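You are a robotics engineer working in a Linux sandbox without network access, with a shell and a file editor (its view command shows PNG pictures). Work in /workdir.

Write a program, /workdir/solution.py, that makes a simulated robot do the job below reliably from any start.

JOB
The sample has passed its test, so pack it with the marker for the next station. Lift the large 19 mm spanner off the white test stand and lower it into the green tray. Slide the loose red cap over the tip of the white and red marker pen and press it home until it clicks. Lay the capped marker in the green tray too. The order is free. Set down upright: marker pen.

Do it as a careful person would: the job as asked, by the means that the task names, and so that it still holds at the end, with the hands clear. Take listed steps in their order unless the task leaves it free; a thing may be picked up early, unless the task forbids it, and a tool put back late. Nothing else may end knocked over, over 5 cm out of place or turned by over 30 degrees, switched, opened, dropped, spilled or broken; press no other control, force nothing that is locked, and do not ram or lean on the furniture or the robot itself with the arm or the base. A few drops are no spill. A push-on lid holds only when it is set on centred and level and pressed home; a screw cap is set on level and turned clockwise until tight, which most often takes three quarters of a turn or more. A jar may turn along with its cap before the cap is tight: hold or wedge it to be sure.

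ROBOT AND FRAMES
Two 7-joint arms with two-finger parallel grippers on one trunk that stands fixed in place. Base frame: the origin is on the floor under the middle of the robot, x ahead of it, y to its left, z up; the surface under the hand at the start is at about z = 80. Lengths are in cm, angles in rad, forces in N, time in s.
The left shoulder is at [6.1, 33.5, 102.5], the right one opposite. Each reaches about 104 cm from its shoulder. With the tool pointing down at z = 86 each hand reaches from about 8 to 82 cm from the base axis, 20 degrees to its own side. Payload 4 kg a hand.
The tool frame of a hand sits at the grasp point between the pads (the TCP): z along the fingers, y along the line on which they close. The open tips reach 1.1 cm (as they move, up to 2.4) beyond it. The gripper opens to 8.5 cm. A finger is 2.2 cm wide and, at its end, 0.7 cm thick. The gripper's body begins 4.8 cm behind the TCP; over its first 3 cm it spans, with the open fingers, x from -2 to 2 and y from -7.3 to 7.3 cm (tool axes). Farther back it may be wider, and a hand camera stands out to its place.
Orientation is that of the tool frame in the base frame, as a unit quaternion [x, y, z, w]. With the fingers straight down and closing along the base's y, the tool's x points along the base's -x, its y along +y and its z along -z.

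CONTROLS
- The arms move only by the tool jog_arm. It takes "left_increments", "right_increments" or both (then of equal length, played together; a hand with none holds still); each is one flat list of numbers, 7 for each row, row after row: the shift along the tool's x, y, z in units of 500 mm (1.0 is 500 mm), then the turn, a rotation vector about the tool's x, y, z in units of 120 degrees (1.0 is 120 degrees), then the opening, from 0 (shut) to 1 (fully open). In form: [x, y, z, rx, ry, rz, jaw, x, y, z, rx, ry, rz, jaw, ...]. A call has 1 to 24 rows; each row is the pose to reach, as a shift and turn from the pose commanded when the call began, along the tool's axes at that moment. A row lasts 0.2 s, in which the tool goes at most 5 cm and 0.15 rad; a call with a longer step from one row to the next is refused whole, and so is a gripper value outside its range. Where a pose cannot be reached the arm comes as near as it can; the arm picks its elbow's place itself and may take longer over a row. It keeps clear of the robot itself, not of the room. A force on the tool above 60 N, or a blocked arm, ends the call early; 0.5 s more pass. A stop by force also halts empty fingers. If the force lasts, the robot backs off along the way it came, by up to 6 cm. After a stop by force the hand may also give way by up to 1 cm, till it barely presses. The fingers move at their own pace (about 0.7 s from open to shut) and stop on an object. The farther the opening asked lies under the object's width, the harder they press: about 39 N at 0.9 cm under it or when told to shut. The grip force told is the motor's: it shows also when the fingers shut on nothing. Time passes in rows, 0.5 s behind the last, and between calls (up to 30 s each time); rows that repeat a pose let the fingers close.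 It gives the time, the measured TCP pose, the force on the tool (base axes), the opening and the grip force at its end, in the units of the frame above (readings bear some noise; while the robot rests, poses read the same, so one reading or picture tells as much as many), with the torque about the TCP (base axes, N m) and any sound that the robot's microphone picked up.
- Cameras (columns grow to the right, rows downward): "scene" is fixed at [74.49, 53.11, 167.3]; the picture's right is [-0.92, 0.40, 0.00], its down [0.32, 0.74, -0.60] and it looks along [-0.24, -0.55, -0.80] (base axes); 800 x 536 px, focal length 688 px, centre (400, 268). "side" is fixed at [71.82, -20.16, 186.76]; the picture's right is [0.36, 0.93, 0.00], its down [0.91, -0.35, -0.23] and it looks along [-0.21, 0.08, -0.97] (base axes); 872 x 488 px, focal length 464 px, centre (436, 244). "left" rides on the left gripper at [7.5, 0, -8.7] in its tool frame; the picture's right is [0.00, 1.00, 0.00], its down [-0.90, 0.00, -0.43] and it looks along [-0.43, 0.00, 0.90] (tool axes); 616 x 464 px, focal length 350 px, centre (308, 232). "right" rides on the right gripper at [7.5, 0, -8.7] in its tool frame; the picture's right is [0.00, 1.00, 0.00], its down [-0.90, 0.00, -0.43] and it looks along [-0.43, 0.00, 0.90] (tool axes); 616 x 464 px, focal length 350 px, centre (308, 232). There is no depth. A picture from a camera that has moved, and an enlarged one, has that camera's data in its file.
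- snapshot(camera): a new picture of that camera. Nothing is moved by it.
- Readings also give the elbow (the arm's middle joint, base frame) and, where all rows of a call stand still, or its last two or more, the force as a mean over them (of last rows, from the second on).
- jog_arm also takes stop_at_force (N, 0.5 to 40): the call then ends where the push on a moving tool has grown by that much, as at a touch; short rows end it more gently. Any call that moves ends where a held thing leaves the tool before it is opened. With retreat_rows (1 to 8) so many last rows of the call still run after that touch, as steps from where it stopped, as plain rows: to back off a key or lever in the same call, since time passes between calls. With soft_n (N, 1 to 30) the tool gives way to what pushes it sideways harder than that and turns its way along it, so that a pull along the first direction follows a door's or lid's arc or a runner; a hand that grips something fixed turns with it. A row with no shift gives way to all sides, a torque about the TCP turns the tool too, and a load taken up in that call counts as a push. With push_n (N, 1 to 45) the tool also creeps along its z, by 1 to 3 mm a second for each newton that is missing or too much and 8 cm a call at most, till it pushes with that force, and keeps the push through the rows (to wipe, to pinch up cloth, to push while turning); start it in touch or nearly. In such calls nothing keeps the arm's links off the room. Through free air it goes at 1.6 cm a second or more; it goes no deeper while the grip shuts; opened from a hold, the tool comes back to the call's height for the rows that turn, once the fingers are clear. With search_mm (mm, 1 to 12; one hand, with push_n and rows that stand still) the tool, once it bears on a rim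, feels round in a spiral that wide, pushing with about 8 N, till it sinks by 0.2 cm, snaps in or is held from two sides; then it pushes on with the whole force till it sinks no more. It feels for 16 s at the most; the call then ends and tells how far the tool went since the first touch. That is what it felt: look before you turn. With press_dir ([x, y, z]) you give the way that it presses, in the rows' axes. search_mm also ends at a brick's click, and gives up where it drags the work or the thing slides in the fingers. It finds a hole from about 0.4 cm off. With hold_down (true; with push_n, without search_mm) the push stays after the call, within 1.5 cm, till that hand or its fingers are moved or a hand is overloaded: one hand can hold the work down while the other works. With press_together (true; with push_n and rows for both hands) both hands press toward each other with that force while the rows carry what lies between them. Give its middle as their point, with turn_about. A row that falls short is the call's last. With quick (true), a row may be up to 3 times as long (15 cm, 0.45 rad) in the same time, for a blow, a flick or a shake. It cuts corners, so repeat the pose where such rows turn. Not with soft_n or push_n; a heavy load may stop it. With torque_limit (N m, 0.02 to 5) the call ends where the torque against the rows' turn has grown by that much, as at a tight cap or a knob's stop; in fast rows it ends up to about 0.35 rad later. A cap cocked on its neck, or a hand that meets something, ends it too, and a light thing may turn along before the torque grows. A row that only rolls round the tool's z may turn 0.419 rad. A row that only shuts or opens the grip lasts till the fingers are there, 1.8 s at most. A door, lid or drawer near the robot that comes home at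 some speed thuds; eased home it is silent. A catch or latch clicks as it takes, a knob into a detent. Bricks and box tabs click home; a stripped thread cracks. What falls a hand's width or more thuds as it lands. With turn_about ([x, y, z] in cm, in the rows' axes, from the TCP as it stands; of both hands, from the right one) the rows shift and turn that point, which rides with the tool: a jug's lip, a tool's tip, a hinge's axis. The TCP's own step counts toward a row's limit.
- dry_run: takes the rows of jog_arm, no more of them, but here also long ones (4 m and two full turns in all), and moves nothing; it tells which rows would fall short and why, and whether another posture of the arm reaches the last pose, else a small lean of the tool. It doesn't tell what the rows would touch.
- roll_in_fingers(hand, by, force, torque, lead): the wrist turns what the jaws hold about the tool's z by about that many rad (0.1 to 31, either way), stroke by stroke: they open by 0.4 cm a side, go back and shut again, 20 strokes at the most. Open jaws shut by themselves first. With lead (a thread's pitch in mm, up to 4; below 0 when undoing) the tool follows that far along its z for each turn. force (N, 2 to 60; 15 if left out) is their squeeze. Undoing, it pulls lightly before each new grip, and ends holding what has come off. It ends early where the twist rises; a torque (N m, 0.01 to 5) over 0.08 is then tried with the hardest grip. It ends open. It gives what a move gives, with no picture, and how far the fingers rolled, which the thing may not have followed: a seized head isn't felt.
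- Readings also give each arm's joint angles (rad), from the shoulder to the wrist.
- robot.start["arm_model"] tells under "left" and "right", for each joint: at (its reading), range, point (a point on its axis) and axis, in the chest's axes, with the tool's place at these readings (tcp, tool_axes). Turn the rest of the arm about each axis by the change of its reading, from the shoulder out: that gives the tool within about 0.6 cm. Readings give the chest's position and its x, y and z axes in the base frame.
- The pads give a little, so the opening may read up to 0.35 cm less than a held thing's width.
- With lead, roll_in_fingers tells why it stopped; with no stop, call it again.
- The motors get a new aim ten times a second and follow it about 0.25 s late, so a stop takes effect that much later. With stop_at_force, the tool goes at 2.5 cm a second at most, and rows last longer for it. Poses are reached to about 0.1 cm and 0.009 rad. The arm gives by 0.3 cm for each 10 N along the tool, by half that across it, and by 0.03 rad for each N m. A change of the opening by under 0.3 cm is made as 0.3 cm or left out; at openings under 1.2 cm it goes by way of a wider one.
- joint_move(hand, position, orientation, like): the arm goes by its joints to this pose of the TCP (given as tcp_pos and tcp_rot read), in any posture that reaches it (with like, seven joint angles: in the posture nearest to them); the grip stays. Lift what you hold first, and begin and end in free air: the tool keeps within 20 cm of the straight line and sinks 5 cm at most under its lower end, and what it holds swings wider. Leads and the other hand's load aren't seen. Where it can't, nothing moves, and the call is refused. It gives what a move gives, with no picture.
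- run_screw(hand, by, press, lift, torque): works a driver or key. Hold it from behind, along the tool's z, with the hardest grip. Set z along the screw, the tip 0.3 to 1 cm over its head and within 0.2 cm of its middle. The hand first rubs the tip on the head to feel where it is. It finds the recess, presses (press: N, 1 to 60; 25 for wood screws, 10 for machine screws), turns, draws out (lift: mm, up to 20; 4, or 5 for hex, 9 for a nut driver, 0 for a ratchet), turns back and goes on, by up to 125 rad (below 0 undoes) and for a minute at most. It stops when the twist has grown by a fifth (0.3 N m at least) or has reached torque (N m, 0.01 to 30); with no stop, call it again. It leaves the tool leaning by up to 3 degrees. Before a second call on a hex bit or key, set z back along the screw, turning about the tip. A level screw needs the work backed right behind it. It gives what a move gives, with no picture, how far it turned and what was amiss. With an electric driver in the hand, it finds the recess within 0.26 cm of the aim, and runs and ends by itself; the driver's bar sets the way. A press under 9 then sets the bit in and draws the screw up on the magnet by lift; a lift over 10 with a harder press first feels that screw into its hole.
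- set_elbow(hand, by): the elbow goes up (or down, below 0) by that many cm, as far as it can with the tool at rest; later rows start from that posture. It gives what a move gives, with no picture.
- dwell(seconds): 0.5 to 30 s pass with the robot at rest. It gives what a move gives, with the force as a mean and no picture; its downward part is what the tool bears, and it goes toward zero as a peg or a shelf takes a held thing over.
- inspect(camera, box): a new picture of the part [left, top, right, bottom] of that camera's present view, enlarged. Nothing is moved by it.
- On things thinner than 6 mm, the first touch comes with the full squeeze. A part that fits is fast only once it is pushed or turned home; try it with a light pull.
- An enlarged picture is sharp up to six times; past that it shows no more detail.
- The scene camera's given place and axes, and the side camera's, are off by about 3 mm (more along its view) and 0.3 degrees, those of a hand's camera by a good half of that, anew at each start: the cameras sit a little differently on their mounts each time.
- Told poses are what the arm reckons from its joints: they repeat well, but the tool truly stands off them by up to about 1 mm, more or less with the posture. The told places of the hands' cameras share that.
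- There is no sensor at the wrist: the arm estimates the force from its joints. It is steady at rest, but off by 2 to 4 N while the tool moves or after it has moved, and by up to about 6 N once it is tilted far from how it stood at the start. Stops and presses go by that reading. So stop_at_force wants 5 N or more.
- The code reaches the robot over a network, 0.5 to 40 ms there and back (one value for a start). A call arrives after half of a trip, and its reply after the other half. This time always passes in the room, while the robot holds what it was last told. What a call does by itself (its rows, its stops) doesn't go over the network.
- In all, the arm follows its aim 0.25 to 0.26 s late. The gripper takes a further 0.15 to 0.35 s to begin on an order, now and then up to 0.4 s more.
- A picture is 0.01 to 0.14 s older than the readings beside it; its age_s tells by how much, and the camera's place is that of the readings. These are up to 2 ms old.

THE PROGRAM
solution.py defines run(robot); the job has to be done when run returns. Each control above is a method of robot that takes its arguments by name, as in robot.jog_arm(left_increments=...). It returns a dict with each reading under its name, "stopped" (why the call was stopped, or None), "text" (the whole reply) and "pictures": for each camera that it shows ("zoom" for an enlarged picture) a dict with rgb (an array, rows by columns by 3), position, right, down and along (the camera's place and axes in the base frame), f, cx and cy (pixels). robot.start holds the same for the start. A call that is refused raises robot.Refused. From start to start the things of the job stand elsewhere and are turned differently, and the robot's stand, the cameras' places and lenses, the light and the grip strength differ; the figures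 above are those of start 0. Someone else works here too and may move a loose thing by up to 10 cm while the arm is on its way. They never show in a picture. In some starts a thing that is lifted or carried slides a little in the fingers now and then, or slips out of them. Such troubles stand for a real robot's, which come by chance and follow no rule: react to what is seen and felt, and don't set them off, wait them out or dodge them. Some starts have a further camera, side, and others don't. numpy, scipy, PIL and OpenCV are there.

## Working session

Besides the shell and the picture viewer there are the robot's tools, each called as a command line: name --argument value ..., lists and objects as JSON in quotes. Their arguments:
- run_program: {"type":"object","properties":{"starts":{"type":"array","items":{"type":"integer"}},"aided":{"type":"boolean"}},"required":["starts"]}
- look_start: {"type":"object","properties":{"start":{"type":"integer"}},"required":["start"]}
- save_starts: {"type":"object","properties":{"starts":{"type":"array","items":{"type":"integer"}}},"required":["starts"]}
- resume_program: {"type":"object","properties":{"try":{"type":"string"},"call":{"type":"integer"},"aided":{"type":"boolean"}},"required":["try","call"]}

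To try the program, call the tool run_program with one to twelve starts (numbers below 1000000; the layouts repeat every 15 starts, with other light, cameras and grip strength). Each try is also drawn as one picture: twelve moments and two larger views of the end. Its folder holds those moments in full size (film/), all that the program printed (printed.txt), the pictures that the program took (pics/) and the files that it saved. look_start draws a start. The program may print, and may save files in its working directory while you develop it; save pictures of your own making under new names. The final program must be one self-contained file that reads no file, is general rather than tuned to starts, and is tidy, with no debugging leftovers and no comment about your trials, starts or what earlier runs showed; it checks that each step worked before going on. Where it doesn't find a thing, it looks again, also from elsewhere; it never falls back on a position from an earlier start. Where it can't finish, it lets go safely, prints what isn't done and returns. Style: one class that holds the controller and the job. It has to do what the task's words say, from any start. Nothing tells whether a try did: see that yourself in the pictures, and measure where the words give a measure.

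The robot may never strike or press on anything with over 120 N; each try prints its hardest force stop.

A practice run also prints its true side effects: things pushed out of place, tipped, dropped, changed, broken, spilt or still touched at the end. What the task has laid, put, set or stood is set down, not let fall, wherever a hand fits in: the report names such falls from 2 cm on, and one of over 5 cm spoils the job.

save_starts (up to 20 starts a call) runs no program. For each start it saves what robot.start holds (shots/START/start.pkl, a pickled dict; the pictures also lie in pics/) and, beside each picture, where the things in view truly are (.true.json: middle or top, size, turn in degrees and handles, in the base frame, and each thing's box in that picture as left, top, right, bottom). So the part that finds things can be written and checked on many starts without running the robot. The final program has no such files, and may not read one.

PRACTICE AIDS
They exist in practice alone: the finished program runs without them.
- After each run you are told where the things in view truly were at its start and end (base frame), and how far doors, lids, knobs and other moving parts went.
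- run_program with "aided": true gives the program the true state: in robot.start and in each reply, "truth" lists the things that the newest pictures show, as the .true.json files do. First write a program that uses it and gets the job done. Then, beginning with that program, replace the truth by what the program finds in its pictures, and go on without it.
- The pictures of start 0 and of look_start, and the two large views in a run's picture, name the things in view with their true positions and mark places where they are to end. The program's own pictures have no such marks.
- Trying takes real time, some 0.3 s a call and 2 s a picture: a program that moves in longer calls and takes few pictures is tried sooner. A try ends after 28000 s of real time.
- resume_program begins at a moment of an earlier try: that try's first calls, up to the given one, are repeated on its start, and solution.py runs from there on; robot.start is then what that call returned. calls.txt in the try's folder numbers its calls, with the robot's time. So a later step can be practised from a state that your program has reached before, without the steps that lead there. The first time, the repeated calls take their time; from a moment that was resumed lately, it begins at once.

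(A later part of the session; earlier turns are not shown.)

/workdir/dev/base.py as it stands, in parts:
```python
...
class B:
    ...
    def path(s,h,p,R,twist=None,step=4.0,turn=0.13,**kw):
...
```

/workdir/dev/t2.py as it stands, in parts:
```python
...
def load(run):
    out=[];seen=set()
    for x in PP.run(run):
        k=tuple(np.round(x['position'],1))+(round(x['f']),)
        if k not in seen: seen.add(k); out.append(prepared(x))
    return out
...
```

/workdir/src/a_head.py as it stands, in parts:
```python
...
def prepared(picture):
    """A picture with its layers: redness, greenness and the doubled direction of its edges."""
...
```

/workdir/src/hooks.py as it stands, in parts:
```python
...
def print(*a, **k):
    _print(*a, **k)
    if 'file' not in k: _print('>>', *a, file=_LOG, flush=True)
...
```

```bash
            count = max(gap_between(start, end)[0] / pace, np.hypot(norm(lean), roll) / min(pace / 20, 0.125))
            shares = np.linspace(0, 1, int(count) + 2)[1:, None]
            path = pose(turn=shares * lean) @ start @ pose(turn=shares * roll * Z)
            path[:, :3, 3] = start[:3, 3] + shares * (end - start)[:3, 3]
            paths.append(path)
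        return min(paths, key=lambda path: max(self.posture(hand, path)[2].max(), 2.85))

    def pace(self, hand):
        return 2.0 if self.held[hand] else 3.5

    def follow(self, hand, path):
        if self.jog(hand, path):
            raise RuntimeError(f"the {hand} arm was stopped: {self.now['stopped']}")

    def move(self, hand, goal, pace=1.2):
        self.follow(hand, self.line(hand, self.tool(hand), goal, pace))

    def feel(self, hand, goal, pace=0.5):
        """Move straight toward the goal until something is touched. Returns the way left."""
        for _ in range(3):
            start = self.tool(hand)
            if not self.jog(hand, self.line(hand, start, goal, pace), stop_at_force=6):
                return 0.0
            rest = gap_between(self.tool(hand), goal)[0]
            if rest < 1 or gap_between(start, self.tool(hand))[0] < 0.6:
                break
        return rest

    def set_opening(self, hand, opening):
        self.opening[hand] = opening
        self.follow(hand, [self.tool(hand)])

    # ---- Keeping clear ----

    def tray_depth(self, points):
        """How far inside the tray's inner walls points are, seen from above."""
        local = carried(inv(self.rests["tray"]), points)
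        return (TRAY[:2] - TRAY_WALL - abs(local[..., :2])).min(axis=-1)

    def loose_balls(self, without):
        return [np.column_stack([carried(thing, thing_balls(name)[:, :3]), thing_balls(name)[:, 3]])
                for name, thing in self.rests.items() if name in LYING and name != without]

    def balls(self, hand, opening=None):
        """The hand and what it holds as balls in the tool's frame."""
        balls = hand_balls(self.now[hand + "_width"] if opening is None else opening)
        if self.held[hand]:
            load = thing_balls(self.held[hand])
            balls = np.vstack([balls, np.column_stack([carried(self.grip[hand], load[:, :3]), load[:, 3]])])
        return balls

    def crowding(self, hand, tools, opening=None, target=None, low=False, alone=False):
        """By how much the hand at each pose lacks its margin to the things round it.

        The target is not kept clear of, nor is the other hand if alone; low lets the hand
        come down to the bench.
        """
        balls = self.balls(hand, opening)
        points = carried(tools, balls[:, :3])
        room = points[..., 2] - BENCH + (MARGIN if low else 0)
        if self.field is not None:
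            cells = np.moveaxis(points - (*AREA[0], BENCH + 0.5), -1, 0)
            room = np.minimum(room, ndimage.map_coordinates(self.field, cells, order=1, mode="nearest"))
        if "tray" in self.rests:
            beside = abs(self.tray_depth(points) + TRAY_WALL / 2) - TRAY_WALL / 2
            room = np.minimum(room, np.hypot(beside, np.maximum(points[..., 2] - BENCH - TRAY[2], 0)))
        others = self.loose_balls(target) + self.bumps
        if self.pad is not None:
            others.append(STAND + (*self.pad, 0))
        if not alone:
            mate = self.balls(OTHER[hand])
            others.append(np.column_stack([carried(self.tool(OTHER[hand]), mate[:, :3]), mate[:, 3] + 1.5]))
        if others:
            others = np.vstack(others)
            gaps = cdist(points.reshape(-1, 3), others[:, :3]) - others[:, 3]
            room = np.minimum(room, gaps.min(axis=1).reshape(room.shape))
        return np.maximum(MARGIN - (room - balls[:, 3]).min(axis=-1), 0)

    def route(self, hand, goal):
        """The lowest way up, over and down to the goal that keeps clear of everything."""
        start = self.tool(hand)
        routes = []
        for height in min(start[2, 3], goal[2, 3]) + np.array([0, 2, 4, 6, 8, 11, 14, 18, 23]):
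            corners = [start, *(raised(end, height - end[2, 3]) for end in (start, goal) if end[2, 3] < height), goal]
            path = np.vstack([self.line(hand, a, b, self.pace(hand)) for a, b in zip(corners, corners[1:])])
            beyond = (self.strain(hand, path) > 999).sum()
            routes.append((0.1 * height + 3 * (self.crowding(hand, path) ** 2).sum() + 2 * beyond, path))
        return min(routes, key=lambda route: route[0])[1]

    def go(self, hand, goal):
        self.follow(hand, self.route(hand, goal))

    def in_reach(self, hand, path):
        picks = np.unique(np.linspace(0, len(path) - 1, 22).round().astype(int))
        return "short" not in self.robot.dry_run(**self.rows(hand, path[picks]))["text"]

    def choose(self, hand, tools, standoffs, costs, **clearance):
        """The index of the best of these poses that the hand can reach by way of its standoff."""
        distance, angle = gap_between(self.tool(hand), standoffs)
        costs = costs + self.strain(hand, tools) + self.strain(hand, standoffs) / 3 + distance / 200 + angle / 400
        best = np.argsort(costs)[:500]
        for share in (0, 0.3, 0.6, 1):
            passing = tools[best] + share * (standoffs[best] - tools[best])
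            costs[best] += self.crowding(hand, passing, low=True, **clearance) ** 2 * (1 if share else 2)
        best = best[np.argsort(costs[best])]
        for index in best[[rank for rank in (0, 1, 3, 7, 15, 30) if rank < len(best)]]:
            if costs[index] < 25 and self.in_reach(hand, np.vstack([self.route(hand, standoffs[index]), [tools[index]]])):
                return index
        return None

    # ---- Looking ----

    def camera(self, name):
        """A camera's present place and lens."""
        first = self.first_pictures[name]
        change = self.tool(name) @ inv(self.first_tools[name]) if name in SIDE else np.eye(4)
        return dict(first, position=carried(change, first["position"][None])[0], axes=change[:3, :3] @ first["axes"])

    def snapshot(self, camera):
        return prepared(self.robot.snapshot(camera=camera)["pictures"][camera])

    def look(self, point, radius):
        """Pictures of the point's surroundings from every camera that has it in view."""
        pictures = []
        for name in self.first_pictures:
            camera = self.camera(name)
            size = np.array(camera["rgb"].shape[1::-1])
            pixel = project(camera, point)
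            if not ((pixel > 0) & (pixel < size)).all():
                continue
            half = radius * camera["f"] / norm(point - camera["position"])
            if half > size[1] / 2.5:
                pictures.append(self.snapshot(name))
            else:
                box = np.clip([pixel - half, pixel + half], 0, size).astype(int).ravel().tolist()
                pictures.append(prepared(self.robot.inspect(camera=name, box=box)["pictures"]["zoom"]))
        return pictures

    def aiming(self, hand, eye, target):
        """The tool's pose at which its camera looks from the eye at the target."""
        along = unit(np.subtract(target, eye))
        right = unit(np.cross(along, Z + unit((eye - self.shoulder[hand]) * (1, 1, 0))))
        first = self.first_pictures[hand]
        wanted, known = pose(eye), pose(first["position"])
        wanted[:3, :3], known[:3, :3] = np.column_stack([right, np.cross(along, right), along]), first["axes"]
        return wanted @ inv(known) @ self.first_tools[hand]

    def take_post(self, hand, eye, target):
        """Bring an empty hand's camera to a lookout given for the left side."""
        mirror = (1, SIDE[hand], 1)
        goal = self.aiming(hand, np.multiply(eye, mirror), np.multiply((*target, BENCH), mirror))
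        if gap_between(self.tool(hand), goal)[0] > 1:
            self.opening[hand] = OPEN
            self.go(hand, goal)

    def park(self, hand):
        self.take_post(hand, (40, 44, BENCH + 42), (60, 28))

    def watch(self, hand, point, distances=(33, 42, 52, 62)):
        """Point an empty hand's camera at the point, from as near and as steeply as it can."""
        views = np.array(list(product(distances, (10, 22, 35, 50), range(0, 360, 30))))
        eyes = point + views[:, :1] * (turned(Z, views[:, 2]) @ turned(Y, views[:, 1]))[:, :3, 2]
        tools = np.array([self.aiming(hand, eye, point) for eye in eyes])
        mate = carried(self.tool(OTHER[hand]), self.balls(OTHER[hand])[:, :3])
        near = np.maximum(25 - cdist(eyes, mate).min(axis=1), 0)
        index = self.choose(hand, tools, tools, views[:, 0] / 20 + views[:, 1] / 40 + near / 3, opening=OPEN)
        if index is not None:
            self.opening[hand] = OPEN
            self.go(hand, tools[index])

    def sweep(self, posts):
        """Pictures from the empty hands at each of these lookouts and from their parking places."""
        pictures = []
        for hand in SIDE:
            if not self.held[hand]:
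                for eye, target in posts:
                    self.take_post(hand, eye, target)
                    pictures.append(self.snapshot(hand))
                self.park(hand)
                pictures.append(self.snapshot(hand))
        return pictures + [self.snapshot(name) for name in self.first_pictures if name not in SIDE]

    def ground(self, points):
        """The height of the highest known surface below each point."""
        level = np.full(points.shape[:-1], BENCH)
        if "tray" in self.rests:
            level[self.tray_depth(points) > 0] += TRAY_FLOOR
        if self.pad is not None:
            off = norm((points - self.pad)[..., :2], axis=-1)
            for radius, top in ((12, self.pad[2] - PAD_HEIGHT), (PAD_RADIUS + 1.3, self.pad[2])):
                level[(off < radius) & (points[..., 2] > top - 0.3)] = top
        return level

    def refined(self, name, guess, pictures):
        """The resting pose near a guess that fits the pictures best."""
        if name == "tray":
            return fit(name, guess, pictures, (2.5, 2.5, 0, 0, 0, 8), 2.0)
        upright = stands(guess)
        if not upright:
            guess = fit(name, guess, pictures, (0.4, 0.4, 0.5, 0, 2, 3 if name != "cap" else 8))
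        rest = self.ground(guess[None, :3, 3])[0] + (-ROUND[name][0][0] if upright else LYING[name])
        if upright:
            return fit(name, raised(guess, rest - guess[2, 3]), pictures, (0, 0.4, 0.4, 0, 0, 0))
        if guess[2, 3] - rest + abs(guess[2, 0]) * thing_balls(name)[:, 0].max() / 2 > 0.7:
            return guess
        level = pose((*guess[:2, 3], rest), np.arctan2(guess[1, 0], guess[0, 0]) * Z)
        return fit(name, level, pictures, (0.3, 0.2, 0, 0, 0, 2), 0.2)

    def search(self, name, pictures, area=AREA):
        """Note where the pictures show the thing at rest. Returns whether they do."""
        known = self.rests.pop(name, None)
        if known is not None:
            self.lost[name] = known[:3, 3]
        if not pictures:
            return False
        poses = np.array(guesses(name, pictures, area)).reshape(-1, 4, 4)
        starts = [] if known is None else [known]
        slack = 2.0 if name == "tray" else 0.35
        scores = np.concatenate([[]] + [match(name, poses[i:i + 2000], pictures, slack)
                                        for i in range(0, len(poses), 2000)])
        for guess in poses[np.argsort(-scores)[:60]]:
            apart = [gap_between(guess, start) for start in starts]
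            if len(starts) < 4 and all(distance > 1.5 or angle > 20 for distance, angle in apart):
                starts.append(guess)
        fits = np.array([self.refined(name, start, pictures) for start in starts]).reshape(-1, 4, 4)
        scores = [match(name, found[None], pictures, 0.5 if name == "tray" else 0.15)[0] for found in fits]
        if max(scores, default=0) < SEEN[name]:
            return False
        self.rests[name] = fits[np.argmax(np.greater(scores, 0.93 * max(scores)))]
        return True

    def look_for(self, name, pictures=None):
        """Search round the place where the thing was last. Returns whether it is there."""
        point = self.rests[name][:3, 3] if name in self.rests else self.lost[name]
        area = point[:2] + np.array([[-25], [25]])
        return self.search(name, pictures or self.look(point, 20), area)

    def find(self, name):
        """Make sure that the thing's place is known, looking from elsewhere if need be."""
        if name in self.rests:
            return
        if name in self.lost:
            self.lost[name] = np.append(self.lost[name][:2], BENCH + 2)
            hands = [hand for hand in SIDE if not self.held[hand]]
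            for hand in sorted(hands, key=lambda hand: -SIDE[hand] * self.lost[name][1]):
                self.watch(hand, self.lost[name])
                if self.look_for(name):
                    return
        for posts in ([((58, 14, BENCH + 44), (68, 16))],
                      [((60, 42, BENCH + 40), (70, 48)), ((52, 5, BENCH + 34), (58, 0))]):
            if self.search(name, self.sweep(posts)):
                return
        raise RuntimeError(f"the {name} is nowhere to be seen")

    def look_in_hand(self, hand, pictures=None):
        """Measure how the held thing has slid between the pads. Returns whether it is seen."""
        name, tool = self.held[hand], self.tool(hand)
        pictures = pictures or [self.snapshot(hand)]
        guess = tool @ self.grip[hand]
        fits = np.array([fit(name, guess, pictures, (size, 0.1, size / 2, 0, 8 * size, 0.4), size / 2)
                         for size in (0.25, 0.7, 1.4)])
        scores = match(name, fits, pictures)
        if scores.max() < 0.7 * SEEN[name]:
            return False
        self.grip[hand] = self.centred(inv(tool) @ fits[np.argmax(scores > 0.95 * scores.max())], name)
        return True

    @staticmethod
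    def centred(grip, name):
        """A pose in the tool's frame, brought into the plane midway between the pads."""
        grip = pose(turn=swing(grip[:3, 0], unit(grip[:3, 0] * (1, 0, 1)))) @ grip
        grip[1, 3] = 0
        if name in ROUND:
            grip[:3, 1] = -np.copysign(1, grip[0, 0]) * Y
            grip[:3, 2] = np.cross(grip[:3, 0], grip[:3, 1])
        return grip

    def survey(self):
        """Find the things of the job and map what else stands on the bench."""
        pictures = [self.first_pictures[hand] for hand in SIDE]
        pictures += self.sweep([((58, 14, BENCH + 44), (68, 16))])
        for name in ("tray", "cap", "marker", "spanner"):
            if not self.search(name, pictures):
                self.attempt(self.find, name)
        spanner = self.rests.get("spanner")
        if spanner is not None and spanner[2, 3] > BENCH + 3:
            self.pad = fit("pad", pose(spanner[:3, 3] - 0.5 * Z), pictures, (1, 1, 0, 0, 0, 0), 0.6)[:3, 3]
        self.map_bench(pictures)

    def map_bench(self, pictures):
        """Carve away all the space through which the bare bench or the tray is seen."""
        cells = level_grid(1.0, BENCH)[:, :, 0]
        voxels = level_grid(1.0, BENCH + np.arange(CLUTTER) + 0.5)
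        small = [thing[:3, 3] for name, thing in self.rests.items() if name in ROUND]
        off = cdist(cells.reshape(-1, 3), small or [(55, 0, BENCH)]).min(axis=1).reshape(cells.shape[:2])
        self.bare = off < 7
        for _ in range(2):
            masks = [bare_pixels(picture, cells[ndimage.binary_erosion(self.bare)]) for picture in pictures]
            self.bare = seen_through(pictures, masks, cells) | (off < 7) & ndimage.binary_closing(self.bare, iterations=2)
        masks = [mask | (picture["layers"][0][..., GREEN] > 0.5) for picture, mask in zip(pictures, masks)]
        filled = np.cumprod(~seen_through(pictures, masks, voxels), axis=2).astype(bool)
        filled[:np.argmax(self.bare.sum(axis=1) > 15) + 2] = False
        filled[~filled[:, :, 2] | (off < 3)] = False
        if "tray" in self.rests:
            filled[self.tray_depth(cells) > -1.5] = False
        if self.pad is not None:
            local = carried(inv(self.rests["spanner"]), cells)
            filled[(abs(local[..., :2]) < (17, 8)).all(axis=-1), int(self.pad[2] - PAD_HEIGHT - BENCH - 1):] = False
        self.bare = ndimage.binary_closing(self.bare, iterations=2) & ~filled[:, :, 0]
        self.field = ndimage.distance_transform_edt(~np.pad(filled, ((0, 0), (0, 0), (0, 15)))) - 0.5

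    def open_bench(self):
        """A map of how far each place on the bench is from its edge and from anything on it."""
        cells = level_grid(1.0, BENCH)[:, :, 0]
        free = self.bare & (self.tray_depth(cells) < -1)
        for balls in self.loose_balls(None):
            free &= (cdist(cells.reshape(-1, 3)[:, :2], balls[:, :2]).min(axis=1) > 1.5).reshape(free.shape)
        return cells, ndimage.distance_transform_edt(free)

    # ---- Picking up and setting down ----

    def grasps(self, name):
        """Tool poses from which the resting thing can be gripped, and what speaks against each."""
        thing = self.rests[name]
        down = turned(X, 180)
        if stands(thing):
            heading, lean = np.array(list(product(range(0, 360, 15), range(-45, 46, 5)))).T
            tools = thing @ pose((ROUND[name][-1][1] - 1.2, 0, 0)) @ turned(Y, 90) @ turned(Z, heading)
            return backed(tools @ turned(Y, lean) @ down, 0.3), (lean / 16) ** 2
        stations, best_station, best_lean = {
            "marker": (np.arange(-2, 1.6), 0, 0), "cap": ([0.3], 0.3, 30), "pen": (np.arange(1, 6), 5, 30),
            "spanner": (np.arange(-7, 6, 0.5), 0, 0)}[name]
        station, heading, lean, roll = np.array(list(product(
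            stations, (0, 180), range(-45, 46, 5), range(-24, 25, 8)))).T
        tools = (thing @ pose(np.outer(station, X)) @ turned(X, roll) @ turned(Y, lean)
                 @ turned(Z, heading) @ down)
        headroom = np.minimum(tools[:, 2, 3] - self.ground(tools[:, :3, 3]), 1.7) - 0.1
        tilt = abs(tools[:, 2, :3])
        past = np.minimum((headroom - 1.1 * tilt[:, 0] - 1.6 * tilt[:, 1]) / tilt[:, 2], 1.2)
        bite = past + 0.55 * np.tan(np.radians(abs(lean)))
        costs = (((station - best_station) / 3) ** 2 + ((lean - best_lean) / 22) ** 2 + (roll / 16) ** 2
                 + (np.maximum(0.6 - bite, 0) / 0.3) ** 2 + (name == "marker") * (heading > 0))
        return tools @ pose(np.outer(past - finger_tip(1.7), Z)), costs

    def best_grasp(self, hand, name, limit):
        tools, costs = self.grasps(name)
        costs[costs > limit] += 1000
        index = self.choose(hand, tools, backed(tools, 12), costs, opening=4.0, target=name)
        return None if index is None else tools[index]

    def make_way(self, hand, point):
        """Take a hand out of the way of the other one, which is to work at the point."""
        if not self.held[hand]:
            self.park(hand)
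        elif SIDE[hand] * (self.tool(hand)[1, 3] - point[1]) < 20:
            front = AREA[0, 0] + np.argmax(self.bare.sum(axis=1) > 15)
            places = np.array(list(product(front + np.array([6, 11, 16]),
                                           point[1] + SIDE[hand] * np.array([22, 27]), BENCH + np.array([9, 13, 19]))))
            tools = np.tile(self.tool(hand), (len(places), 1, 1))
            tools[:, :3, 3] = places
            index = self.choose(hand, tools, tools, (places[:, 2] - BENCH) / 10 + abs(places[:, 0] - front - 11) / 10)
            if index is not None:
                self.go(hand, tools[index])

    def pick(self, hand, name, limit=12):
        """Lift a thing. Returns False if this hand has no good way to grip it."""
        for _ in range(4):
            self.find(name)
            self.make_way(OTHER[hand], self.rests[name][:3, 3])
            grasp = self.best_grasp(hand, name, limit)
            if grasp is None:
                return False
            self.opening[hand] = 6.5
            self.go(hand, backed(grasp, 12))
            before = self.rests[name]
            if self.look_for(name):
                distance, angle = gap_between(before, self.rests[name])
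                if distance < 1.2 and angle < 8:
                    break
        else:
            raise RuntimeError(f"the {name} isn't found at rest")
        grasp = self.rests[name] @ inv(before) @ grasp
        self.opening[hand] = 4.0
        self.move(hand, backed(grasp, 6), 1.5)
        rest = self.feel(hand, grasp)
        if rest > 0.7:
            self.bumps.append((*(self.tool(hand) @ pose((0, 0, 2.4)))[:3, 3], 0.0))
            raise RuntimeError(f"the fingers met something on their way to the {name}")
        self.move(hand, backed(grasp, rest + 0.15 * (rest > 0)))
        self.set_opening(hand, 0.0)
        thing = self.rests.pop(name)
        self.lost[name] = thing[:3, 3]
        if not 1.0 < self.now[hand + "_width"] < 2.3:
            self.set_opening(hand, 4.0)
            raise RuntimeError(f"the {hand} hand didn't get hold of the {name}")
        self.held[hand], self.grip[hand] = name, self.centred(inv(self.tool(hand)) @ thing, name)
        self.move(hand, raised(self.tool(hand), 2.5), 0.6)
        return True

    def let_go(self, hand):
        self.held[hand] = None
        self.set_opening(hand, 4.0)
        self.move(hand, backed(self.tool(hand), 6))

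    def bench_spots(self, hand):
        """Poses for the held thing on the open bench within reach of both hands, with costs."""
        name = self.held[hand]
        cells, free = self.open_bench()
        places = cells[::2, ::2][free[::2, ::2] > 2.5]
        if name == "cap" and self.grip[hand][2, 0] < -0.8:
            rest = pose((0, 0, -ROUND[name][0][0])) @ turned(Y, -90)
        else:
            rest = pose((0, 0, LYING[name]))
        spots = (pose(places)[:, None] @ turned(Z, np.arange(0, 360, 15)) @ rest).reshape(-1, 4, 4)
        under = carried(spots, thing_balls(name)[:, :3])[..., :2] - AREA[0]
        room = ndimage.map_coordinates(free, np.moveaxis(under, -1, 0), order=1).min(axis=1)
        far = [np.maximum(norm((spots[:, :3, 3] - shoulder)[:, :2], axis=1) - 63, 0) / 4
               for shoulder in self.shoulder.values()]
        return spots, np.maximum(6 - room, 0) ** 2 / 8 + 1000 * (room < 1) + np.square(far).sum(axis=0)

    def tray_spots(self, hand):
        """Poses in the tray, with costs: the pen upright in a corner, the spanner across it."""
        floor = raised(self.rests["tray"], TRAY_FLOOR)
        if self.held[hand] == "pen":
            corners = np.array(list(product((-1, 1), (-1, 1), [0]))) * (TRAY - 3.8)
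            spots = floor @ pose(corners)[:, None] @ turned(Z, np.arange(0, 360, 15)) @ turned(Y, -90)
            spots = raised(spots.reshape(-1, 4, 4), -ROUND["pen"][0][0])
            return spots, 2 - abs(spots[:, 1, 3]) / 30
        spots = floor @ turned(Z, np.arange(0, 360, 2)) @ pose((-0.2, 0, LYING["spanner"]))
        room = self.tray_depth(carried(spots, OUTLINES["spanner"][0])).min(axis=1)
        return spots, 4 * (room.max() - room) + 1000 * (room < 0.6)

    def put(self, hand, in_tray):
        """Set the held thing down. Returns False if this hand can't reach a place for it."""
        name = self.held[hand]
        hover = TRAY[2] + 2.5 if in_tray else 3.5
        for looks in range(4):
            self.find("tray")
            spots, costs = self.tray_spots(hand) if in_tray else self.bench_spots(hand)
            tools = spots @ inv(self.grip[hand])
            index = self.choose(hand, tools, raised(tools, hover), costs + (1 + tools[:, 2, 2]))
            if index is None:
                return False
            distance, _ = gap_between(self.tool(hand), raised(tools[index], hover))
            self.go(hand, raised(tools[index], hover))
            if looks and distance < 4:
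                break
            if in_tray and not self.held[OTHER[hand]]:
                self.watch(OTHER[hand], self.rests["tray"][:3, 3] + 4 * Z)
            pictures = self.look((self.tool(hand) @ self.grip[hand])[:3, 3], 26 if in_tray else 17)
            self.look_in_hand(hand, pictures if name == "spanner" else None)
            if in_tray:
                self.look_for("tray", pictures)
        self.feel(hand, raised(tools[index], 1.0), 0.5)
        if self.feel(hand, raised(tools[index], -0.7), 0.15) > 1.5:
            self.move(hand, raised(tools[index], hover))
            raise RuntimeError(f"the {name} met something on its way down")
        self.rests[name] = spots[index]
        self.let_go(hand)
        return True

    def fetch(self, hand, name):
        """Get a thing into a hand; the other hand brings it nearer if need be."""
        other = OTHER[hand]
        if self.held[hand] == name or self.held[other] != name and self.pick(hand, name):
            return
        if self.held[other] not in (None, name):
            self.put(other, False)
        brought = (self.held[other] == name or self.pick(other, name)) and self.put(other, False)
        if not (brought and self.pick(hand, name)):
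            raise RuntimeError(f"the {name} is out of reach")

    # ---- Capping ----

    def meeting(self):
        """A pose for the marker low over the open bench, and the cap's roll about it."""
        cells, free = self.open_bench()
        worth = np.minimum(free, 11) - 0.15 * norm(cells[..., :2] - (55, 0), axis=-1)
        place = cells[np.unravel_index(worth.argmax(), worth.shape)]
        rolls = turned(X, np.arange(0, 360, 15))
        marker_tool, cap_tool = inv(self.grip["right"]), pose((CAP_HOME, 0, 0)) @ inv(self.grip["left"])
        balls = hand_balls(1.8)
        # Cameras at right angles see the joint best, and the hands must not meet.
        pairs = np.array([
            3 * (marker_tool[:3, 1] @ tool[:3, 1]) ** 2 + 3 * max(0, 2.5 - (
                cdist(carried(marker_tool, balls[:, :3]), carried(tool, balls[:, :3]))
                - balls[:, 3] - balls[:, 3:]).min()) ** 2 for tool in rolls @ cap_tool])
        steps = np.arange(len(rolls))
        options = []
        for height, heading, rise in product((8, 12, 17), range(0, 181, 30), (0, 25, 45, 65)):
            markers = raised(pose(place), height) @ turned(Z, heading) @ turned(Y, -rise) @ rolls
            costs = {}
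            for hand, tools in (("right", markers @ marker_tool), ("left", markers @ cap_tool)):
                crossed = np.maximum(18 - SIDE[hand] * (backed(tools, HAND)[:, 1, 3] - place[1]), 0) / 8
                costs[hand] = (self.strain(hand, tools) + 2 * (1 + tools[:, 2, 2]) ** 2 + crossed ** 2
                               + 3 * self.crowding(hand, tools, alone=True) ** 2)
            total = costs["right"][:, None] + costs["left"][(steps[:, None] + steps) % len(rolls)] + pairs
            right, apart = np.unravel_index(total.argmin(), total.shape)
            options.append((total.min() + height / 10, markers[right], rolls[apart]))
        return min(options, key=lambda option: option[0])[1:]

    def held_pose(self, hand):
        return self.tool(hand) @ self.grip[hand]

    def cap_goal(self, roll, along):
        """The left tool's pose that puts the cap on the marker's axis, so far along it."""
        return self.held_pose("right") @ roll @ pose((along, 0, 0)) @ inv(self.grip["left"])

    def sight_joint(self):
        """Correct the cap's place by how both hands' cameras see it against the marker's nib."""
        marker, cap = self.held_pose("right"), self.held_pose("left")
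        nib, mouth = pose((ROUND["marker"][-1][1] - 0.5, 0, 0)), pose((ROUND["cap"][0][0], 0, 0))
        believed = (cap @ mouth - marker @ nib)[:3, 3]
        directions, errors = [], []
        for hand in SIDE:
            picture = self.snapshot(hand)
            spread = (0.25, 0.25, 0.25, 0, 1, 1)
            seen = (fit("cap", cap, [picture], spread, 0.25) @ mouth
                    - fit("marker", marker, [picture], spread, 0.25) @ nib)[:3, 3]
            sight = unit((marker @ nib)[:3, 3] - picture["position"])
            across = np.cross(marker[:3, 0], sight)
            for direction in (unit(across), 0.3 * norm(across) ** 2 * np.cross(unit(across), sight)):
                directions.append(direction)
                errors.append(direction @ (seen - believed))
        error = np.linalg.lstsq(np.vstack([directions, 0.05 * np.eye(3)]), errors + [0, 0, 0], rcond=None)[0]
        self.grip["left"] = inv(self.tool("left")) @ pose(error) @ cap

    def cap_place(self):
        """The cap's middle in the marker's frame."""
        return (inv(self.held_pose("right")) @ self.held_pose("left"))[:3, 3]

    def cap_marker(self):
        marker, roll = self.meeting()
        self.go("right", marker @ inv(self.grip["right"]))
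        self.go("left", self.cap_goal(roll, CAP_AT_NIB + 5))
        for attempt in range(4):
            for hand in SIDE:
                if not self.look_in_hand(hand):
                    name = self.held[hand]
                    self.put(hand, False)
                    raise RuntimeError(f"the {name} doesn't sit well in the {hand} hand")
            for _ in range(4):
                self.move("left", self.cap_goal(roll, CAP_AT_NIB + 1.5))
                self.sight_joint()
                if norm(self.cap_place()[1:]) < 0.1:
                    break
            self.clicked = False
            self.feel("left", self.cap_goal(roll, CAP_HOME - 0.3), 0.25)
            push = dict(push_n=18 + 4 * attempt, press_dir=(-self.grip["left"][:3, 0]).tolist())
            if self.cap_place()[0] < CAP_HOME + 1:
                self.jog("left", [self.tool("left")] * 10, **push)
            elif attempt and self.cap_place()[0] < CAP_HOME + 2.5:
                self.jog("left", [self.tool("left")] * 10, search_mm=3, **push)
            if self.clicked:
                break
            self.move("left", self.cap_goal(roll, CAP_AT_NIB + 3))
        else:
            raise RuntimeError("the cap doesn't click home")
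        self.capped = True
        self.held.update(left="pen", right="pen")
        self.grip["left"] = self.grip["left"] @ pose((-CAP_HOME, 0, 0))
        self.let_go("right")
        self.look_in_hand("left")
        self.park("right")

    # ---- The job ----

    def packed(self, name):
        if name not in self.rests or "tray" not in self.rests:
            return False
        thing = self.rests[name]
        points = carried(thing, thing_balls(name)[:, :3])
        settled = stands(thing) if name == "pen" else points[:, 2].max() < BENCH + 2.5
        return settled and self.tray_depth(points).min() > -0.3

    def pack_pen(self):
        if not self.capped:
            self.fetch("left", "cap")
            self.fetch("right", "marker")
            self.fetch("left", "cap")
            self.cap_marker()
        self.fetch("left", "pen")
        if not self.put("left", True):
            self.put("left", False)

    def pack_spanner(self):
        if "spanner" not in self.held.values():
            if not (self.pick("left", "spanner", 3) or self.pick("right", "spanner") or self.pick("left", "spanner")):
                raise RuntimeError("the spanner is out of reach")
        hand = "left" if self.held["left"] else "right"
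        if not (self.put(hand, True) or self.put(hand, False)):
            raise RuntimeError("there is no place for the spanner")

    def check_tray(self):
        """See where the tray, the pen and the spanner are now."""
        self.find("tray")
        self.park("right")
        self.watch("left", self.rests["tray"][:3, 3] + 4 * Z, (42, 52))
        pictures = self.look(self.rests["tray"][:3, 3] + 4 * Z, 22)
        for name in ("tray", "pen", "spanner"):
            if name in self.rests:
                self.look_for(name, pictures)

    def attempt(self, step, *arguments):
        """Do a step; if it fails, tell why and draw the empty hands back."""
        try:
            step(*arguments)
        except (RuntimeError, self.robot.Refused) as trouble:
            print(f"Setback: {trouble}.")
            for hand in SIDE:
                if not self.held[hand] and self.tool(hand)[2, 3] < BENCH + 15:
                    self.jog(hand, self.line(hand, self.tool(hand), backed(self.tool(hand), 6), 1.2))

    def empty_hands(self):
        for hand in SIDE:
            if self.held[hand]:
                self.attempt(self.put, hand, False)

    def work(self):
        self.survey()
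        for _ in range(3):
            for name, step in (("pen", self.pack_pen), ("spanner", self.pack_spanner)):
                for _ in range(6):
                    if not self.packed(name):
                        self.attempt(step)
                self.empty_hands()
            self.attempt(self.check_tray)
            if self.packed("pen") and self.packed("spanner"):
                break
        for hand in SIDE:
            self.attempt(self.park, hand)
        undone = [text for text, done in (("the cap is not on the marker", self.capped),
                                          ("the marker does not stand in the tray", self.packed("pen")),
                                          ("the spanner does not lie in the tray", self.packed("spanner"))) if not done]
        print("Not done: " + "; ".join(undone) + "." if undone else "Done.")


def run(robot):
    Packer(robot).work()
EOF
cat > src/hooks.py <<'EOF'


# ---------------- development hooks ----------------
import time as _time, traceback as _tb, pickle as _pickle
_LOG = open('log.txt', 'w')
def _log(*a):
    print(*a, file=_LOG, flush=True)
def _show(T):
    return '(%.2f %.2f %.2f h%.1f e%.1f)' % (*T[:3, 3], np.degrees(np.arctan2(T[1, 0], T[0, 0])), np.degrees(np.arcsin(np.clip(T[2, 0], -1, 1))))
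_TRUE = {}; _NAMES = {'marker': 'marker pen', 'pen': 'marker pen', 'cap': 'marker cap', 'spanner': 'spanner', 'tray': 'pass tray'}
class _Spy:
    def __init__(s, robot): s.r = robot; s.start = robot.start; s.Refused = robot.Refused; s.n = 0; s.t = 0; s.pics = 0
    def __getattr__(s, name):
        def call(**kw):
            s.n += 1
            try: reply = getattr(s.r, name)(**kw)
            except s.r.Refused as e: _log('   REFUSED', name, e); raise
            s.t = reply.get('time_s', s.t)
            if name in ('snapshot', 'inspect'):
                s.pics += 1
                for t in reply.get('truth') or []:
                    if 'centre' in t: _TRUE[t['name']] = (t['centre'], t.get('yaw'), t.get('tilt'), s.n)
            extra = [l for l in reply['text'].split('\n') if l and not l.startswith(('left_', 'right_', 'chest', 'time_s', 'left joints allow', 'right joints allow'))]
            opts = {k: v for k, v in kw.items() if 'increments' not in k}
            if name == 'jog_arm' and (extra or opts):
                h = 'left' if 'left_increments' in kw else 'right'
                _log('   #%d jog' % s.n, h, list(opts), reply[h + '_tcp_pos'], 'F', reply[h + '_contact_force'], 'w', reply[h + '_width'], ' | '.join(extra)[:170])
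            if name == 'dry_run' and 'short' in reply['text']: _log('   #%d dry' % s.n, reply['text'][:200].replace('\n', ' | '))
            return reply
        return call
def _wrap(name, after):
    plain = getattr(Packer, name)
    def wrapped(self, *a, **k):
        t0 = _time.process_time()
        result = plain(self, *a, **k)
        _log('#%d %.0fs %s' % (self.robot.n, self.robot.t, name), after(self, result, *a, **k), 'cpu %.1f' % (_time.process_time() - t0))
        return result
    setattr(Packer, name, wrapped)
_LAST = []
_match = match
def match(name, poses, pictures, slack=0.1):
    r = _match(name, poses, pictures, slack)
    if len(poses) <= 3: _LAST.extend(np.round(r, 2).tolist())
    return r
def _scores():
    r = list(_LAST); _LAST.clear(); return r
_wrap('search', lambda s, r, name, pics, *a: f"{name} {_show(s.rests[name]) if r else 'NOT SEEN'} {_scores()} n{len(pics)} true {_TRUE.get(_NAMES[name])}")
_wrap('look_in_hand', lambda s, r, hand, *a: f"{hand} {r} grip {_show(s.grip[hand])} at {_show(s.held_pose(hand))} {_scores()} true {_TRUE.get(_NAMES[s.held[hand]])}")
_wrap('best_grasp', lambda s, r, hand, name, *a: f"{hand} {name} " + ('None' if r is None else 'tool %s z %s in thing %s crowd %.2f' % (_show(r), np.round(r[:3, 2], 2), np.round((inv(s.rests[name]) @ r)[:3, 3], 2), s.crowding(hand, r[None], 4.0, name, True)[0])))
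_wrap('pick', lambda s, r, hand, name, *a: f"{hand} {name} {r} " + (f"grip {_show(s.grip[hand])} w {s.now[hand + '_width']}" if r else ''))
_wrap('put', lambda s, r, hand, tray: f"{hand} tray={tray} {r} " + ' '.join(f'{k}{_show(v)}' for k, v in s.rests.items()))
_wrap('meeting', lambda s, r: f"{_show(r[0])} right z {np.round((r[0] @ inv(s.grip['right']))[:3, 2], 2)} left z {np.round((r[0] @ r[1] @ inv(s.grip['left']))[:3, 2], 2)}")
_wrap('sight_joint', lambda s, r: f"{np.round(s.cap_place(), 2)}")
_wrap('cap_marker', lambda s, r: '')
_wrap('survey', lambda s, r: (_pickle.dump({k: v for k, v in s.__dict__.items() if k in ('bare', 'field', 'pad', 'rests')}, open('map.pkl', 'wb')), f'pad {s.pad}')[1])
_print = print
def print(*a, **k):
    _print(*a, **k)
    if 'file' not in k: _print('>>', *a, file=_LOG, flush=True)
def run(robot):
    spy = _Spy(robot)
    try: Packer(spy).work()
    except Exception: print(_tb.format_exc()[-1200:])
    print('calls', spy.n, 'pictures', spy.pics, 'time', spy.t)
EOF
cat > dev/build.sh <<'EOF'
#!/bin/sh
cd /workdir
cat src/a_head.py src/b_job.py > solution.py
[ "$1" = dev ] && cat src/hooks.py $2 >> solution.py
python3 -m py_compile solution.py && wc -l solution.py
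EOF
chmod +x dev/build.sh; dev/build.sh dev
```

```text
1111 solution.py
```

run_program --starts '[0]' --aided true

```text
start 0: the program ran to its end; ended at 869 s after 970 calls; force stops 0; side effects: marker/cap tipped; picture: runs/010_start0/film.png
truly, at the start (base frame, cm): spanner middle [78.2, -27.9, 85.6], turned -82.0 degrees; pass tray top [56.3, 21.8, 80.4], turned 8.0 degrees; marker pen middle [61.9, -6.9, 80.9], turned -90.0 degrees; bottle cap middle [65.2, -33.0, 88.8], turned -123.0 degrees; bottle cap middle [64.7, -38.0, 88.8], turned -98.0 degrees; marker cap middle [55.9, -17.0, 82.2], turned -90.0 degrees; nickel electrolyte bottle middle [65.2, -33.0, 84.7], turned -123.0 degrees; chrome electrolyte bottle middle [64.7, -38.0, 84.7], turned -98.0 degrees; pass tray middle [56.3, 21.8, 83.0], turned 8.0 degrees; water beaker middle [64.0, -43.4, 83.1], turned -138.0 degrees; test cell middle [81.3, -30.4, 97.1], slid to -0.2 (shut -0.2, open 0.4); balance knob middle [72.4, -8.3, 86.5], turned to 0.0 degrees (shut -120.0, open 120.0); stop key middle [73.7, 5.0, 87.9], slid to -0.0 (shut 0.0, open 0.2); waste beaker middle [63.5, -49.6, 83.1], turned -140.0 degrees; rubber pad middle [77.5, -28.8, 84.5], turned -90.0 degrees; list key middle [73.5, 1.3, 87.9], slid to -0.0 (shut 0.0, open 0.2)
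truly, at the end (base frame, cm): spanner middle [50.0, -3.8, 80.5], turned -83.0 degrees; pass tray top [56.4, 22.6, 80.4], turned 7.0 degrees; marker pen middle [61.5, 3.2, 80.9], turned 143.0 degrees; bottle cap middle [64.7, -38.0, 88.8], turned -98.0 degrees; bottle cap middle [65.2, -33.0, 88.8], turned -123.0 degrees; chrome electrolyte bottle middle [64.7, -38.0, 84.7], turned -98.0 degrees; water beaker middle [64.0, -43.4, 83.1], turned -138.0 degrees; nickel electrolyte bottle middle [65.2, -33.0, 84.7], turned -123.0 degrees; waste beaker middle [63.5, -49.6, 83.1], turned -140.0 degrees; pass tray middle [56.4, 22.6, 83.0], turned 7.0 degrees; anvil middle [57.8, -80.0, 112.9], slid to -0.0 (shut -3.0, open 3.5); test cell middle [81.3, -30.4, 97.1], slid to -0.2 (shut -0.2, open 0.4); handwheel middle [57.4, -80.0, 100.9], turned to -0.0 degrees (shut -1350.0, open 1560.0)
truly, parts that move: test cell slides from -2 (shut) to 4 (open) mm: -2 at the start, -2 to -2 on the way, -2 at the end; balance knob turns from -120 (shut) to 120 (open) degrees: 0 at the start, 0 to 0 on the way, 0 at the end; stop key slides from 0 (shut) to 2 (open) mm: -0 at the start, -0 to -0 on the way, -0 at the end; list key slides from 0 (shut) to 2 (open) mm: -0 at the start, -0 to -0 on the way, -0 at the end; save key slides from 0 (shut) to 2 (open) mm: -0 at the start, -0 to -0 on the way, -0 at the end; start key slides from 0 (shut) to 2 (open) mm: -0 at the start, -0 to -0 on the way, -0 at the end; mode key slides from 0 (shut) to 2 (open) mm: -0 at the start, -0 to -0 on the way, -0 at the end; left tilt foot turns from 0 (shut) to 95 (open) degrees: -0 at the start, -0 to -0 on the way, -0 at the end
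Setback: the marker slipped out of the right hand.
Setback: the cap doesn't click home.
Setback: the left arm fell short.
Setback: the left arm fell short.
Setback: the left arm fell short.
Setback: the left arm fell short.
Setback: there is no place for the spanner.
Setback: there is no place for the spanner.
Setback: there is no place for the spanner.
Setback: there is no place for the spanner.
Setback: there is no place for the spanner.
Setback: there is no place for the spanner.
Setback: the spanner met something on its way down.
Setback: the spanner slipped out of the right hand.
Setback: the right hand didn't get hold of the marker.
Setback: the right hand didn't get hold of the marker.
Setback: the right hand didn't get hold of the marker.
Setback: the right arm was stopped: stopped in row 1 (right hand): the held thing left the tool; the commanded pose is now the measured one.
Setback: the right hand didn't get hold of the marker.
Setback: the right hand didn't get hold of the spanner.
Setback: the right hand didn't get hold of the spanner.
Setback: the spanner met something on its way down.
Setback: the spanner met something on its way down.
Setback: the spanner met something on its way down.
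Setback: the spanner met something on its way down.
Setback: the cap doesn't click home.
Setback: the cap doesn't click home.
Setback: the marker slipped out of the right hand.
Setback: the marker slipped out of the right hand.
Setback: the marker is out of reach.
Setback: the marker is out of reach.
Setback: the left hand didn't get hold of the spanner.
Setback: the spanner met something on its way down.
Setback: the spanner met something on its way down.
Setback: the spanner met something on its way down.
Setback: the spanner met something on its way down.
Setback: the spanner met something on its way down.
Setback: the spanner met something on its way down.
Not done: the cap is not on the marker; the marker does not stand in the tray; the spanner does not lie in the tray.
calls 970 pictures 389 time 869.0
```

```bash
cd /workdir; head -60 runs/010_start0/log.txt | cut -c1-250
```

```text
#12 17s search tray (56.39 21.73 80.00 h7.3 e0.0) [0.41, 0.41, 0.41, 0.41] n8 true ([56.3, 21.8, 83.0], 8.0, 0, 12) cpu 2.5
#12 17s search cap (55.88 -16.94 82.20 h0.0 e90.0) [0.28, 0.16, 0.16, 0.18] n8 true ([55.9, -17.0, 82.2], -90.0, 0, 12) cpu 1.4
#12 17s search marker (61.89 -6.72 80.90 h0.2 e0.0) [0.2, 0.14, 0.11, 0.14] n8 true ([61.9, -6.9, 80.9], -90.0, 90, 12) cpu 6.1
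#12 17s search spanner (77.98 -27.88 85.81 h-83.5 e1.2) [0.24, 0.11, 0.11, 0.13] n8 true ([78.2, -27.9, 85.6], -82.0, 0, 12) cpu 10.9
#12 17s survey pad [ 77.29544454 -28.63733389  85.31217238] cpu 22.0
#13 17s best_grasp left cap tool (55.83 -16.91 83.50 h-30.0 e10.0) z [ 0.15 -0.09 -0.98] in thing [1.3  0.03 0.05] crowd 0.00 cpu 0.1
#18 44s search cap (55.90 -16.89 82.20 h0.0 e90.0) [0.27, 0.21, 0.2, 0.2] n4 true ([55.9, -17.0, 82.2], -90.0, 0, 18) cpu 0.6
   #20 jog left ['stop_at_force'] [55.81, -16.86, 83.46] F [-1.4, 1.1, 1.0] w 4.03 
#23 53s pick left cap True grip (-0.13 0.00 1.29 h0.0 e-80.1) w 1.8 cpu 0.9
#27 59s best_grasp right marker tool (61.75 -6.72 82.53 h0.2 e5.0) z [ 0.09  0.   -1.  ] in thing [-0.14  0.    1.63] crowd 0.19 cpu 0.1
#31 62s search marker (61.74 -6.85 82.40 h-0.1 e-0.2) [0.29, 0.29, 0.18, 0.14] n3 true ([61.9, -6.9, 80.9], -90.0, 90, 31) cpu 1.3
#32 62s best_grasp right marker tool (61.65 -6.85 83.55 h-0.1 e4.8) z [ 0.08 -0.   -1.  ] in thing [-0.1   0.    1.14] crowd 0.00 cpu 0.1
#36 64s search marker (61.74 -6.86 82.40 h-0.4 e-0.7) [0.28, 0.18, 0.14, 0.13] n3 true ([61.9, -6.9, 80.9], -90.0, 90, 36) cpu 1.4
   #38 jog right ['stop_at_force'] [61.57, -6.78, 83.53] F [-0.8, -0.8, -0.8] w 4.03 
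#41 74s pick right marker True grip (-0.06 0.00 1.16 h-0.0 e4.9) w 1.59 cpu 3.3
#41 74s meeting (55.00 2.00 88.00 h90.0 e45.0) right z [-0.26  0.74 -0.62] left z [ 0.17 -0.67 -0.73] cpu 0.2
#44 81s look_in_hand left True grip (-0.44 0.00 1.00 h-0.0 e-57.7) at (54.73 11.30 97.54 h62.2 e35.7) [0.18, 0.21, 0.19] true ([55.1, 11.3, 97.3], -36.0, 45, 44) cpu 0.2
#45 81s look_in_hand right True grip (0.04 0.00 1.65 h-0.0 e10.3) at (54.87 2.36 87.83 h91.4 e39.8) [0.21, 0.22, 0.13] true ([54.6, 3.1, 87.2], 3.0, 44, 45) cpu 0.3
#48 84s sight_joint [ 9.68 -1.21 -0.77] cpu 0.3
#51 85s sight_joint [9.72 0.11 0.15] cpu 0.3
#54 86s sight_joint [ 9.62 -0.12  0.58] cpu 0.3
#57 87s sight_joint [9.51 0.01 0.29] cpu 0.3
   #58 jog left ['stop_at_force'] [53.44, 8.46, 93.18] F [-2.1, 1.6, 0.8] w 1.8 stopped in row 12 (left hand): the force on the tool changed by as much as was asked; the commanded pose now lies on the row's line, as far along as the tool got
   #59 jog left ['stop_at_force'] [53.41, 8.15, 92.93] F [-1.4, 0.8, -0.8] w 1.8 stopped in row 5 (left hand): the force on the tool changed by as much as was asked; the commanded pose now lies on the row's line, as far along as the tool got
#61 93s look_in_hand left True grip (-0.19 0.00 0.87 h-0.0 e-58.9) at (53.81 10.59 94.49 h92.3 e38.8) [0.25, 0.25, 0.23] true ([54.1, 10.4, 94.3], -23.0, 49, 61) cpu 0.2
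#62 93s look_in_hand right True grip (-0.09 0.00 2.63 h-0.0 e5.1) at (54.73 2.53 86.68 h89.7 e44.0) [0.23, 0.28, 0.13] true ([54.7, 2.6, 86.7], 3.0, 45, 62) cpu 0.2
#65 94s sight_joint [ 9.39 -1.   -0.69] cpu 0.3
#68 96s sight_joint [9.76 0.2  0.95] cpu 0.3
#71 96s sight_joint [ 9.5  -0.12 -0.91] cpu 0.3
#74 98s sight_joint [ 9.52 -0.07  0.03] cpu 0.3
   #75 jog left ['stop_at_force'] [53.7, 7.59, 92.82] F [0.4, 1.1, 0.6] w 1.8 stopped in row 13 (left hand): the force on the tool changed by as much as was asked; the commanded pose now lies on the row's line, as far along as the tool got
   #76 jog left ['stop_at_force'] [53.75, 7.32, 92.52] F [0.2, 1.2, 0.1] w 1.8 stopped in row 5 (left hand): the force on the tool changed by as much as was asked; the commanded pose now lies on the row's line, as far along as the tool got
   #77 jog left ['search_mm', 'push_n', 'press_dir'] [53.58, 5.99, 90.23] F [-1.3, -0.2, -0.7] w 1.8 the left tool went since the first touch: [-0.14, -1.12, -2.0] | stopped in row 10 (right hand): the held thing left the tool; the commanded pose is 
>> Setback: the marker slipped out of the right hand.
#84 111s search marker (55.12 -1.25 82.56 h85.2 e1.4) [0.25, 0.25, 0.15, 0.25] n4 true ([55.1, -1.3, 80.9], -5.0, 90, 84) cpu 1.7
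#87 116s best_grasp right marker tool (55.12 -1.28 83.70 h85.2 e1.4) z [ 0.    0.02 -1.  ] in thing [0.   0.   1.15] crowd 0.00 cpu 0.1
#92 118s search marker (54.99 -1.38 82.38 h85.2 e0.2) [0.24, 0.14, 0.24, 0.14] n4 true ([55.1, -1.3, 80.9], -5.0, 90, 92) cpu 1.3
   #94 jog right ['stop_at_force'] [54.97, -1.33, 83.5] F [-1.0, 0.1, -0.2] w 4.0 
#97 128s pick right marker True grip (-0.00 0.00 1.18 h-0.0 e0.0) w 1.57 cpu 3.7
#97 128s meeting (55.00 2.00 88.00 h60.0 e45.0) right z [-0.13  0.78 -0.61] left z [ 0.18 -0.59 -0.79] cpu 0.2
#100 132s look_in_hand left True grip (-0.49 0.00 1.18 h-0.0 e-60.0) at (58.71 9.59 97.85 h61.3 e45.6) [0.24, 0.24, 0.1] true ([59.1, 9.7, 97.8], -45.0, 38, 100) cpu 0.2
#101 132s look_in_hand right True grip (0.04 0.00 1.67 h0.0 e7.1) at (54.98 2.48 87.70 h64.4 e38.8) [0.23, 0.23, 0.14] true ([54.8, 3.2, 87.1], 1.0, 45, 101) cpu 0.2
#104 134s sight_joint [ 9.66 -1.21 -0.94] cpu 0.3
#107 135s sight_joint [9.88 0.27 0.72] cpu 0.3
#110 136s sight_joint [ 9.37 -0.12 -0.19] cpu 0.3
#113 137s sight_joint [ 9.64 -0.06 -0.13] cpu 0.3
   #114 jog left ['stop_at_force'] [56.94, 8.7, 94.11] F [0.0, 0.6, 1.4] w 1.8 stopped in row 9 (left hand): the force on the tool changed by as much as was asked; the commanded pose now lies on the row's line, as far along as the tool got
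   #115 jog left ['stop_at_force'] [56.85, 8.41, 93.83] F [-0.1, 0.6, 1.1] w 1.8 stopped in row 5 (left hand): the force on the tool changed by as much as was asked; the commanded pose now lies on the row's line, as far along as the tool got
#117 143s look_in_hand left True grip (-0.46 0.00 1.01 h-0.0 e-57.0) at (57.63 9.75 94.91 h61.4 e36.6) [0.15, 0.23, 0.23] true ([58.0, 9.7, 94.7], -39.0, 46, 117) cpu 0.2
#118 143s look_in_hand right True grip (-0.07 0.00 2.66 h0.0 e1.3) at (54.71 2.76 86.57 h60.7 e43.2) [0.24, 0.31, 0.31] true ([54.8, 2.8, 86.7], 1.0, 46, 118) cpu 0.2
#121 144s sight_joint [ 9.7  -1.18 -0.87] cpu 0.3
#124 145s sight_joint [9.87 0.11 1.19] cpu 0.3
#127 147s sight_joint [ 9.34 -0.14 -1.11] cpu 0.3
#130 148s sight_joint [ 9.68  0.13 -0.34] cpu 0.3
   #131 jog left ['stop_at_force'] [56.78, 7.91, 93.88] F [-0.5, 0.8, 0.6] w 1.8 stopped in row 9 (left hand): the force on the tool changed by as much as was asked; the commanded pose now lies on the row's line, as far along as the tool got
   #132 jog left ['stop_at_force'] [56.68, 7.72, 93.53] F [0.0, 1.0, 1.3] w 1.8 stopped in row 5 (left hand): the force on the tool changed by as much as was asked; the commanded pose now lies on the row's line, as far along as the tool got
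#134 153s look_in_hand left True grip (-6.29 0.00 8.12 h-180.0 e-47.2) at (53.32 3.03 88.91 h159.7 e31.6) [-0.0, -0.0, 0.15] true ([58.1, 8.7, 94.4], -43.0, 40, 134) cpu 0.2
#135 153s look_in_hand right True grip (-0.04 0.00 2.69 h0.0 e2.0) at (54.63 2.39 86.14 h61.2 e41.8) [0.32, 0.32, 0.32] true ([54.7, 2.4, 86.2], 1.0, 47, 135) cpu 0.3
#140 166s sight_joint [ 9.37 -0.12 -1.16] cpu 0.3
#143 167s sight_joint [ 9.46 -0.21  0.01] cpu 0.2
```

```bash
cd /workdir; ls runs/010_start0/pics | head -60 | grep png | tr '\n' ' '; cat > dev/t3.py <<'EOF'
import sys; sys.path.insert(0,'/workdir/dev')
from t2 import *
import glob
def pic(n,run='010_start0'): return prepared(PP.load(glob.glob(f'/workdir/runs/{run}/pics/{n:03d}_*.png')[0]))
fs=sorted(glob.glob('/workdir/runs/010_start0/pics/*.png'))
print([f.split('/')[-1] for f in fs[10:30]])
EOF
python3 dev/t3.py; sed -n 26,46p runs/010_start0/calls.txt | tr '\n' ';'
```

```text
000_left.png 000_right.png 000_scene.png 000_side.png 004_left.png 006_left.png 010_right.png 012_right.png 013_scene.png 014_side.png 018_zoom.png 019_zoom.png 020_left.png 022_zoom.png 035_zoom.png 036_right.png 037_zoom.png 041_zoom.png 042_right.png 043_zoom.png 053_left.png 054_right.png 057_left.png 058_right.png 060_left.png 061_right.png 063_left.png 064_right.png 066_left.png 067_right.png ['018_zoom.png', '019_zoom.png', '020_left.png', '022_zoom.png', '035_zoom.png', '036_right.png', '037_zoom.png', '041_zoom.png', '042_right.png', '043_zoom.png', '053_left.png', '054_right.png', '057_left.png', '058_right.png', '060_left.png', '061_right.png', '063_left.png', '064_right.png', '066_left.png', '067_right.png']
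26 58.8 s jog_arm;27 58.9 s dry_run;28 62.1 s jog_arm;29 62.2 s inspect;30 62.2 s snapshot;31 62.3 s inspect;32 63.7 s dry_run;33 64.4 s jog_arm;34 64.4 s inspect;35 64.5 s snapshot;36 64.5 s inspect;37 67.2 s jog_arm;38 70.1 s jog_arm;39 70.8 s jog_arm;40 72.1 s jog_arm;41 73.6 s jog_arm;42 78.3 s jog_arm;43 81.4 s jog_arm;44 81.4 s snapshot;45 81.7 s snapshot;46 83.8 s jog_arm;
```

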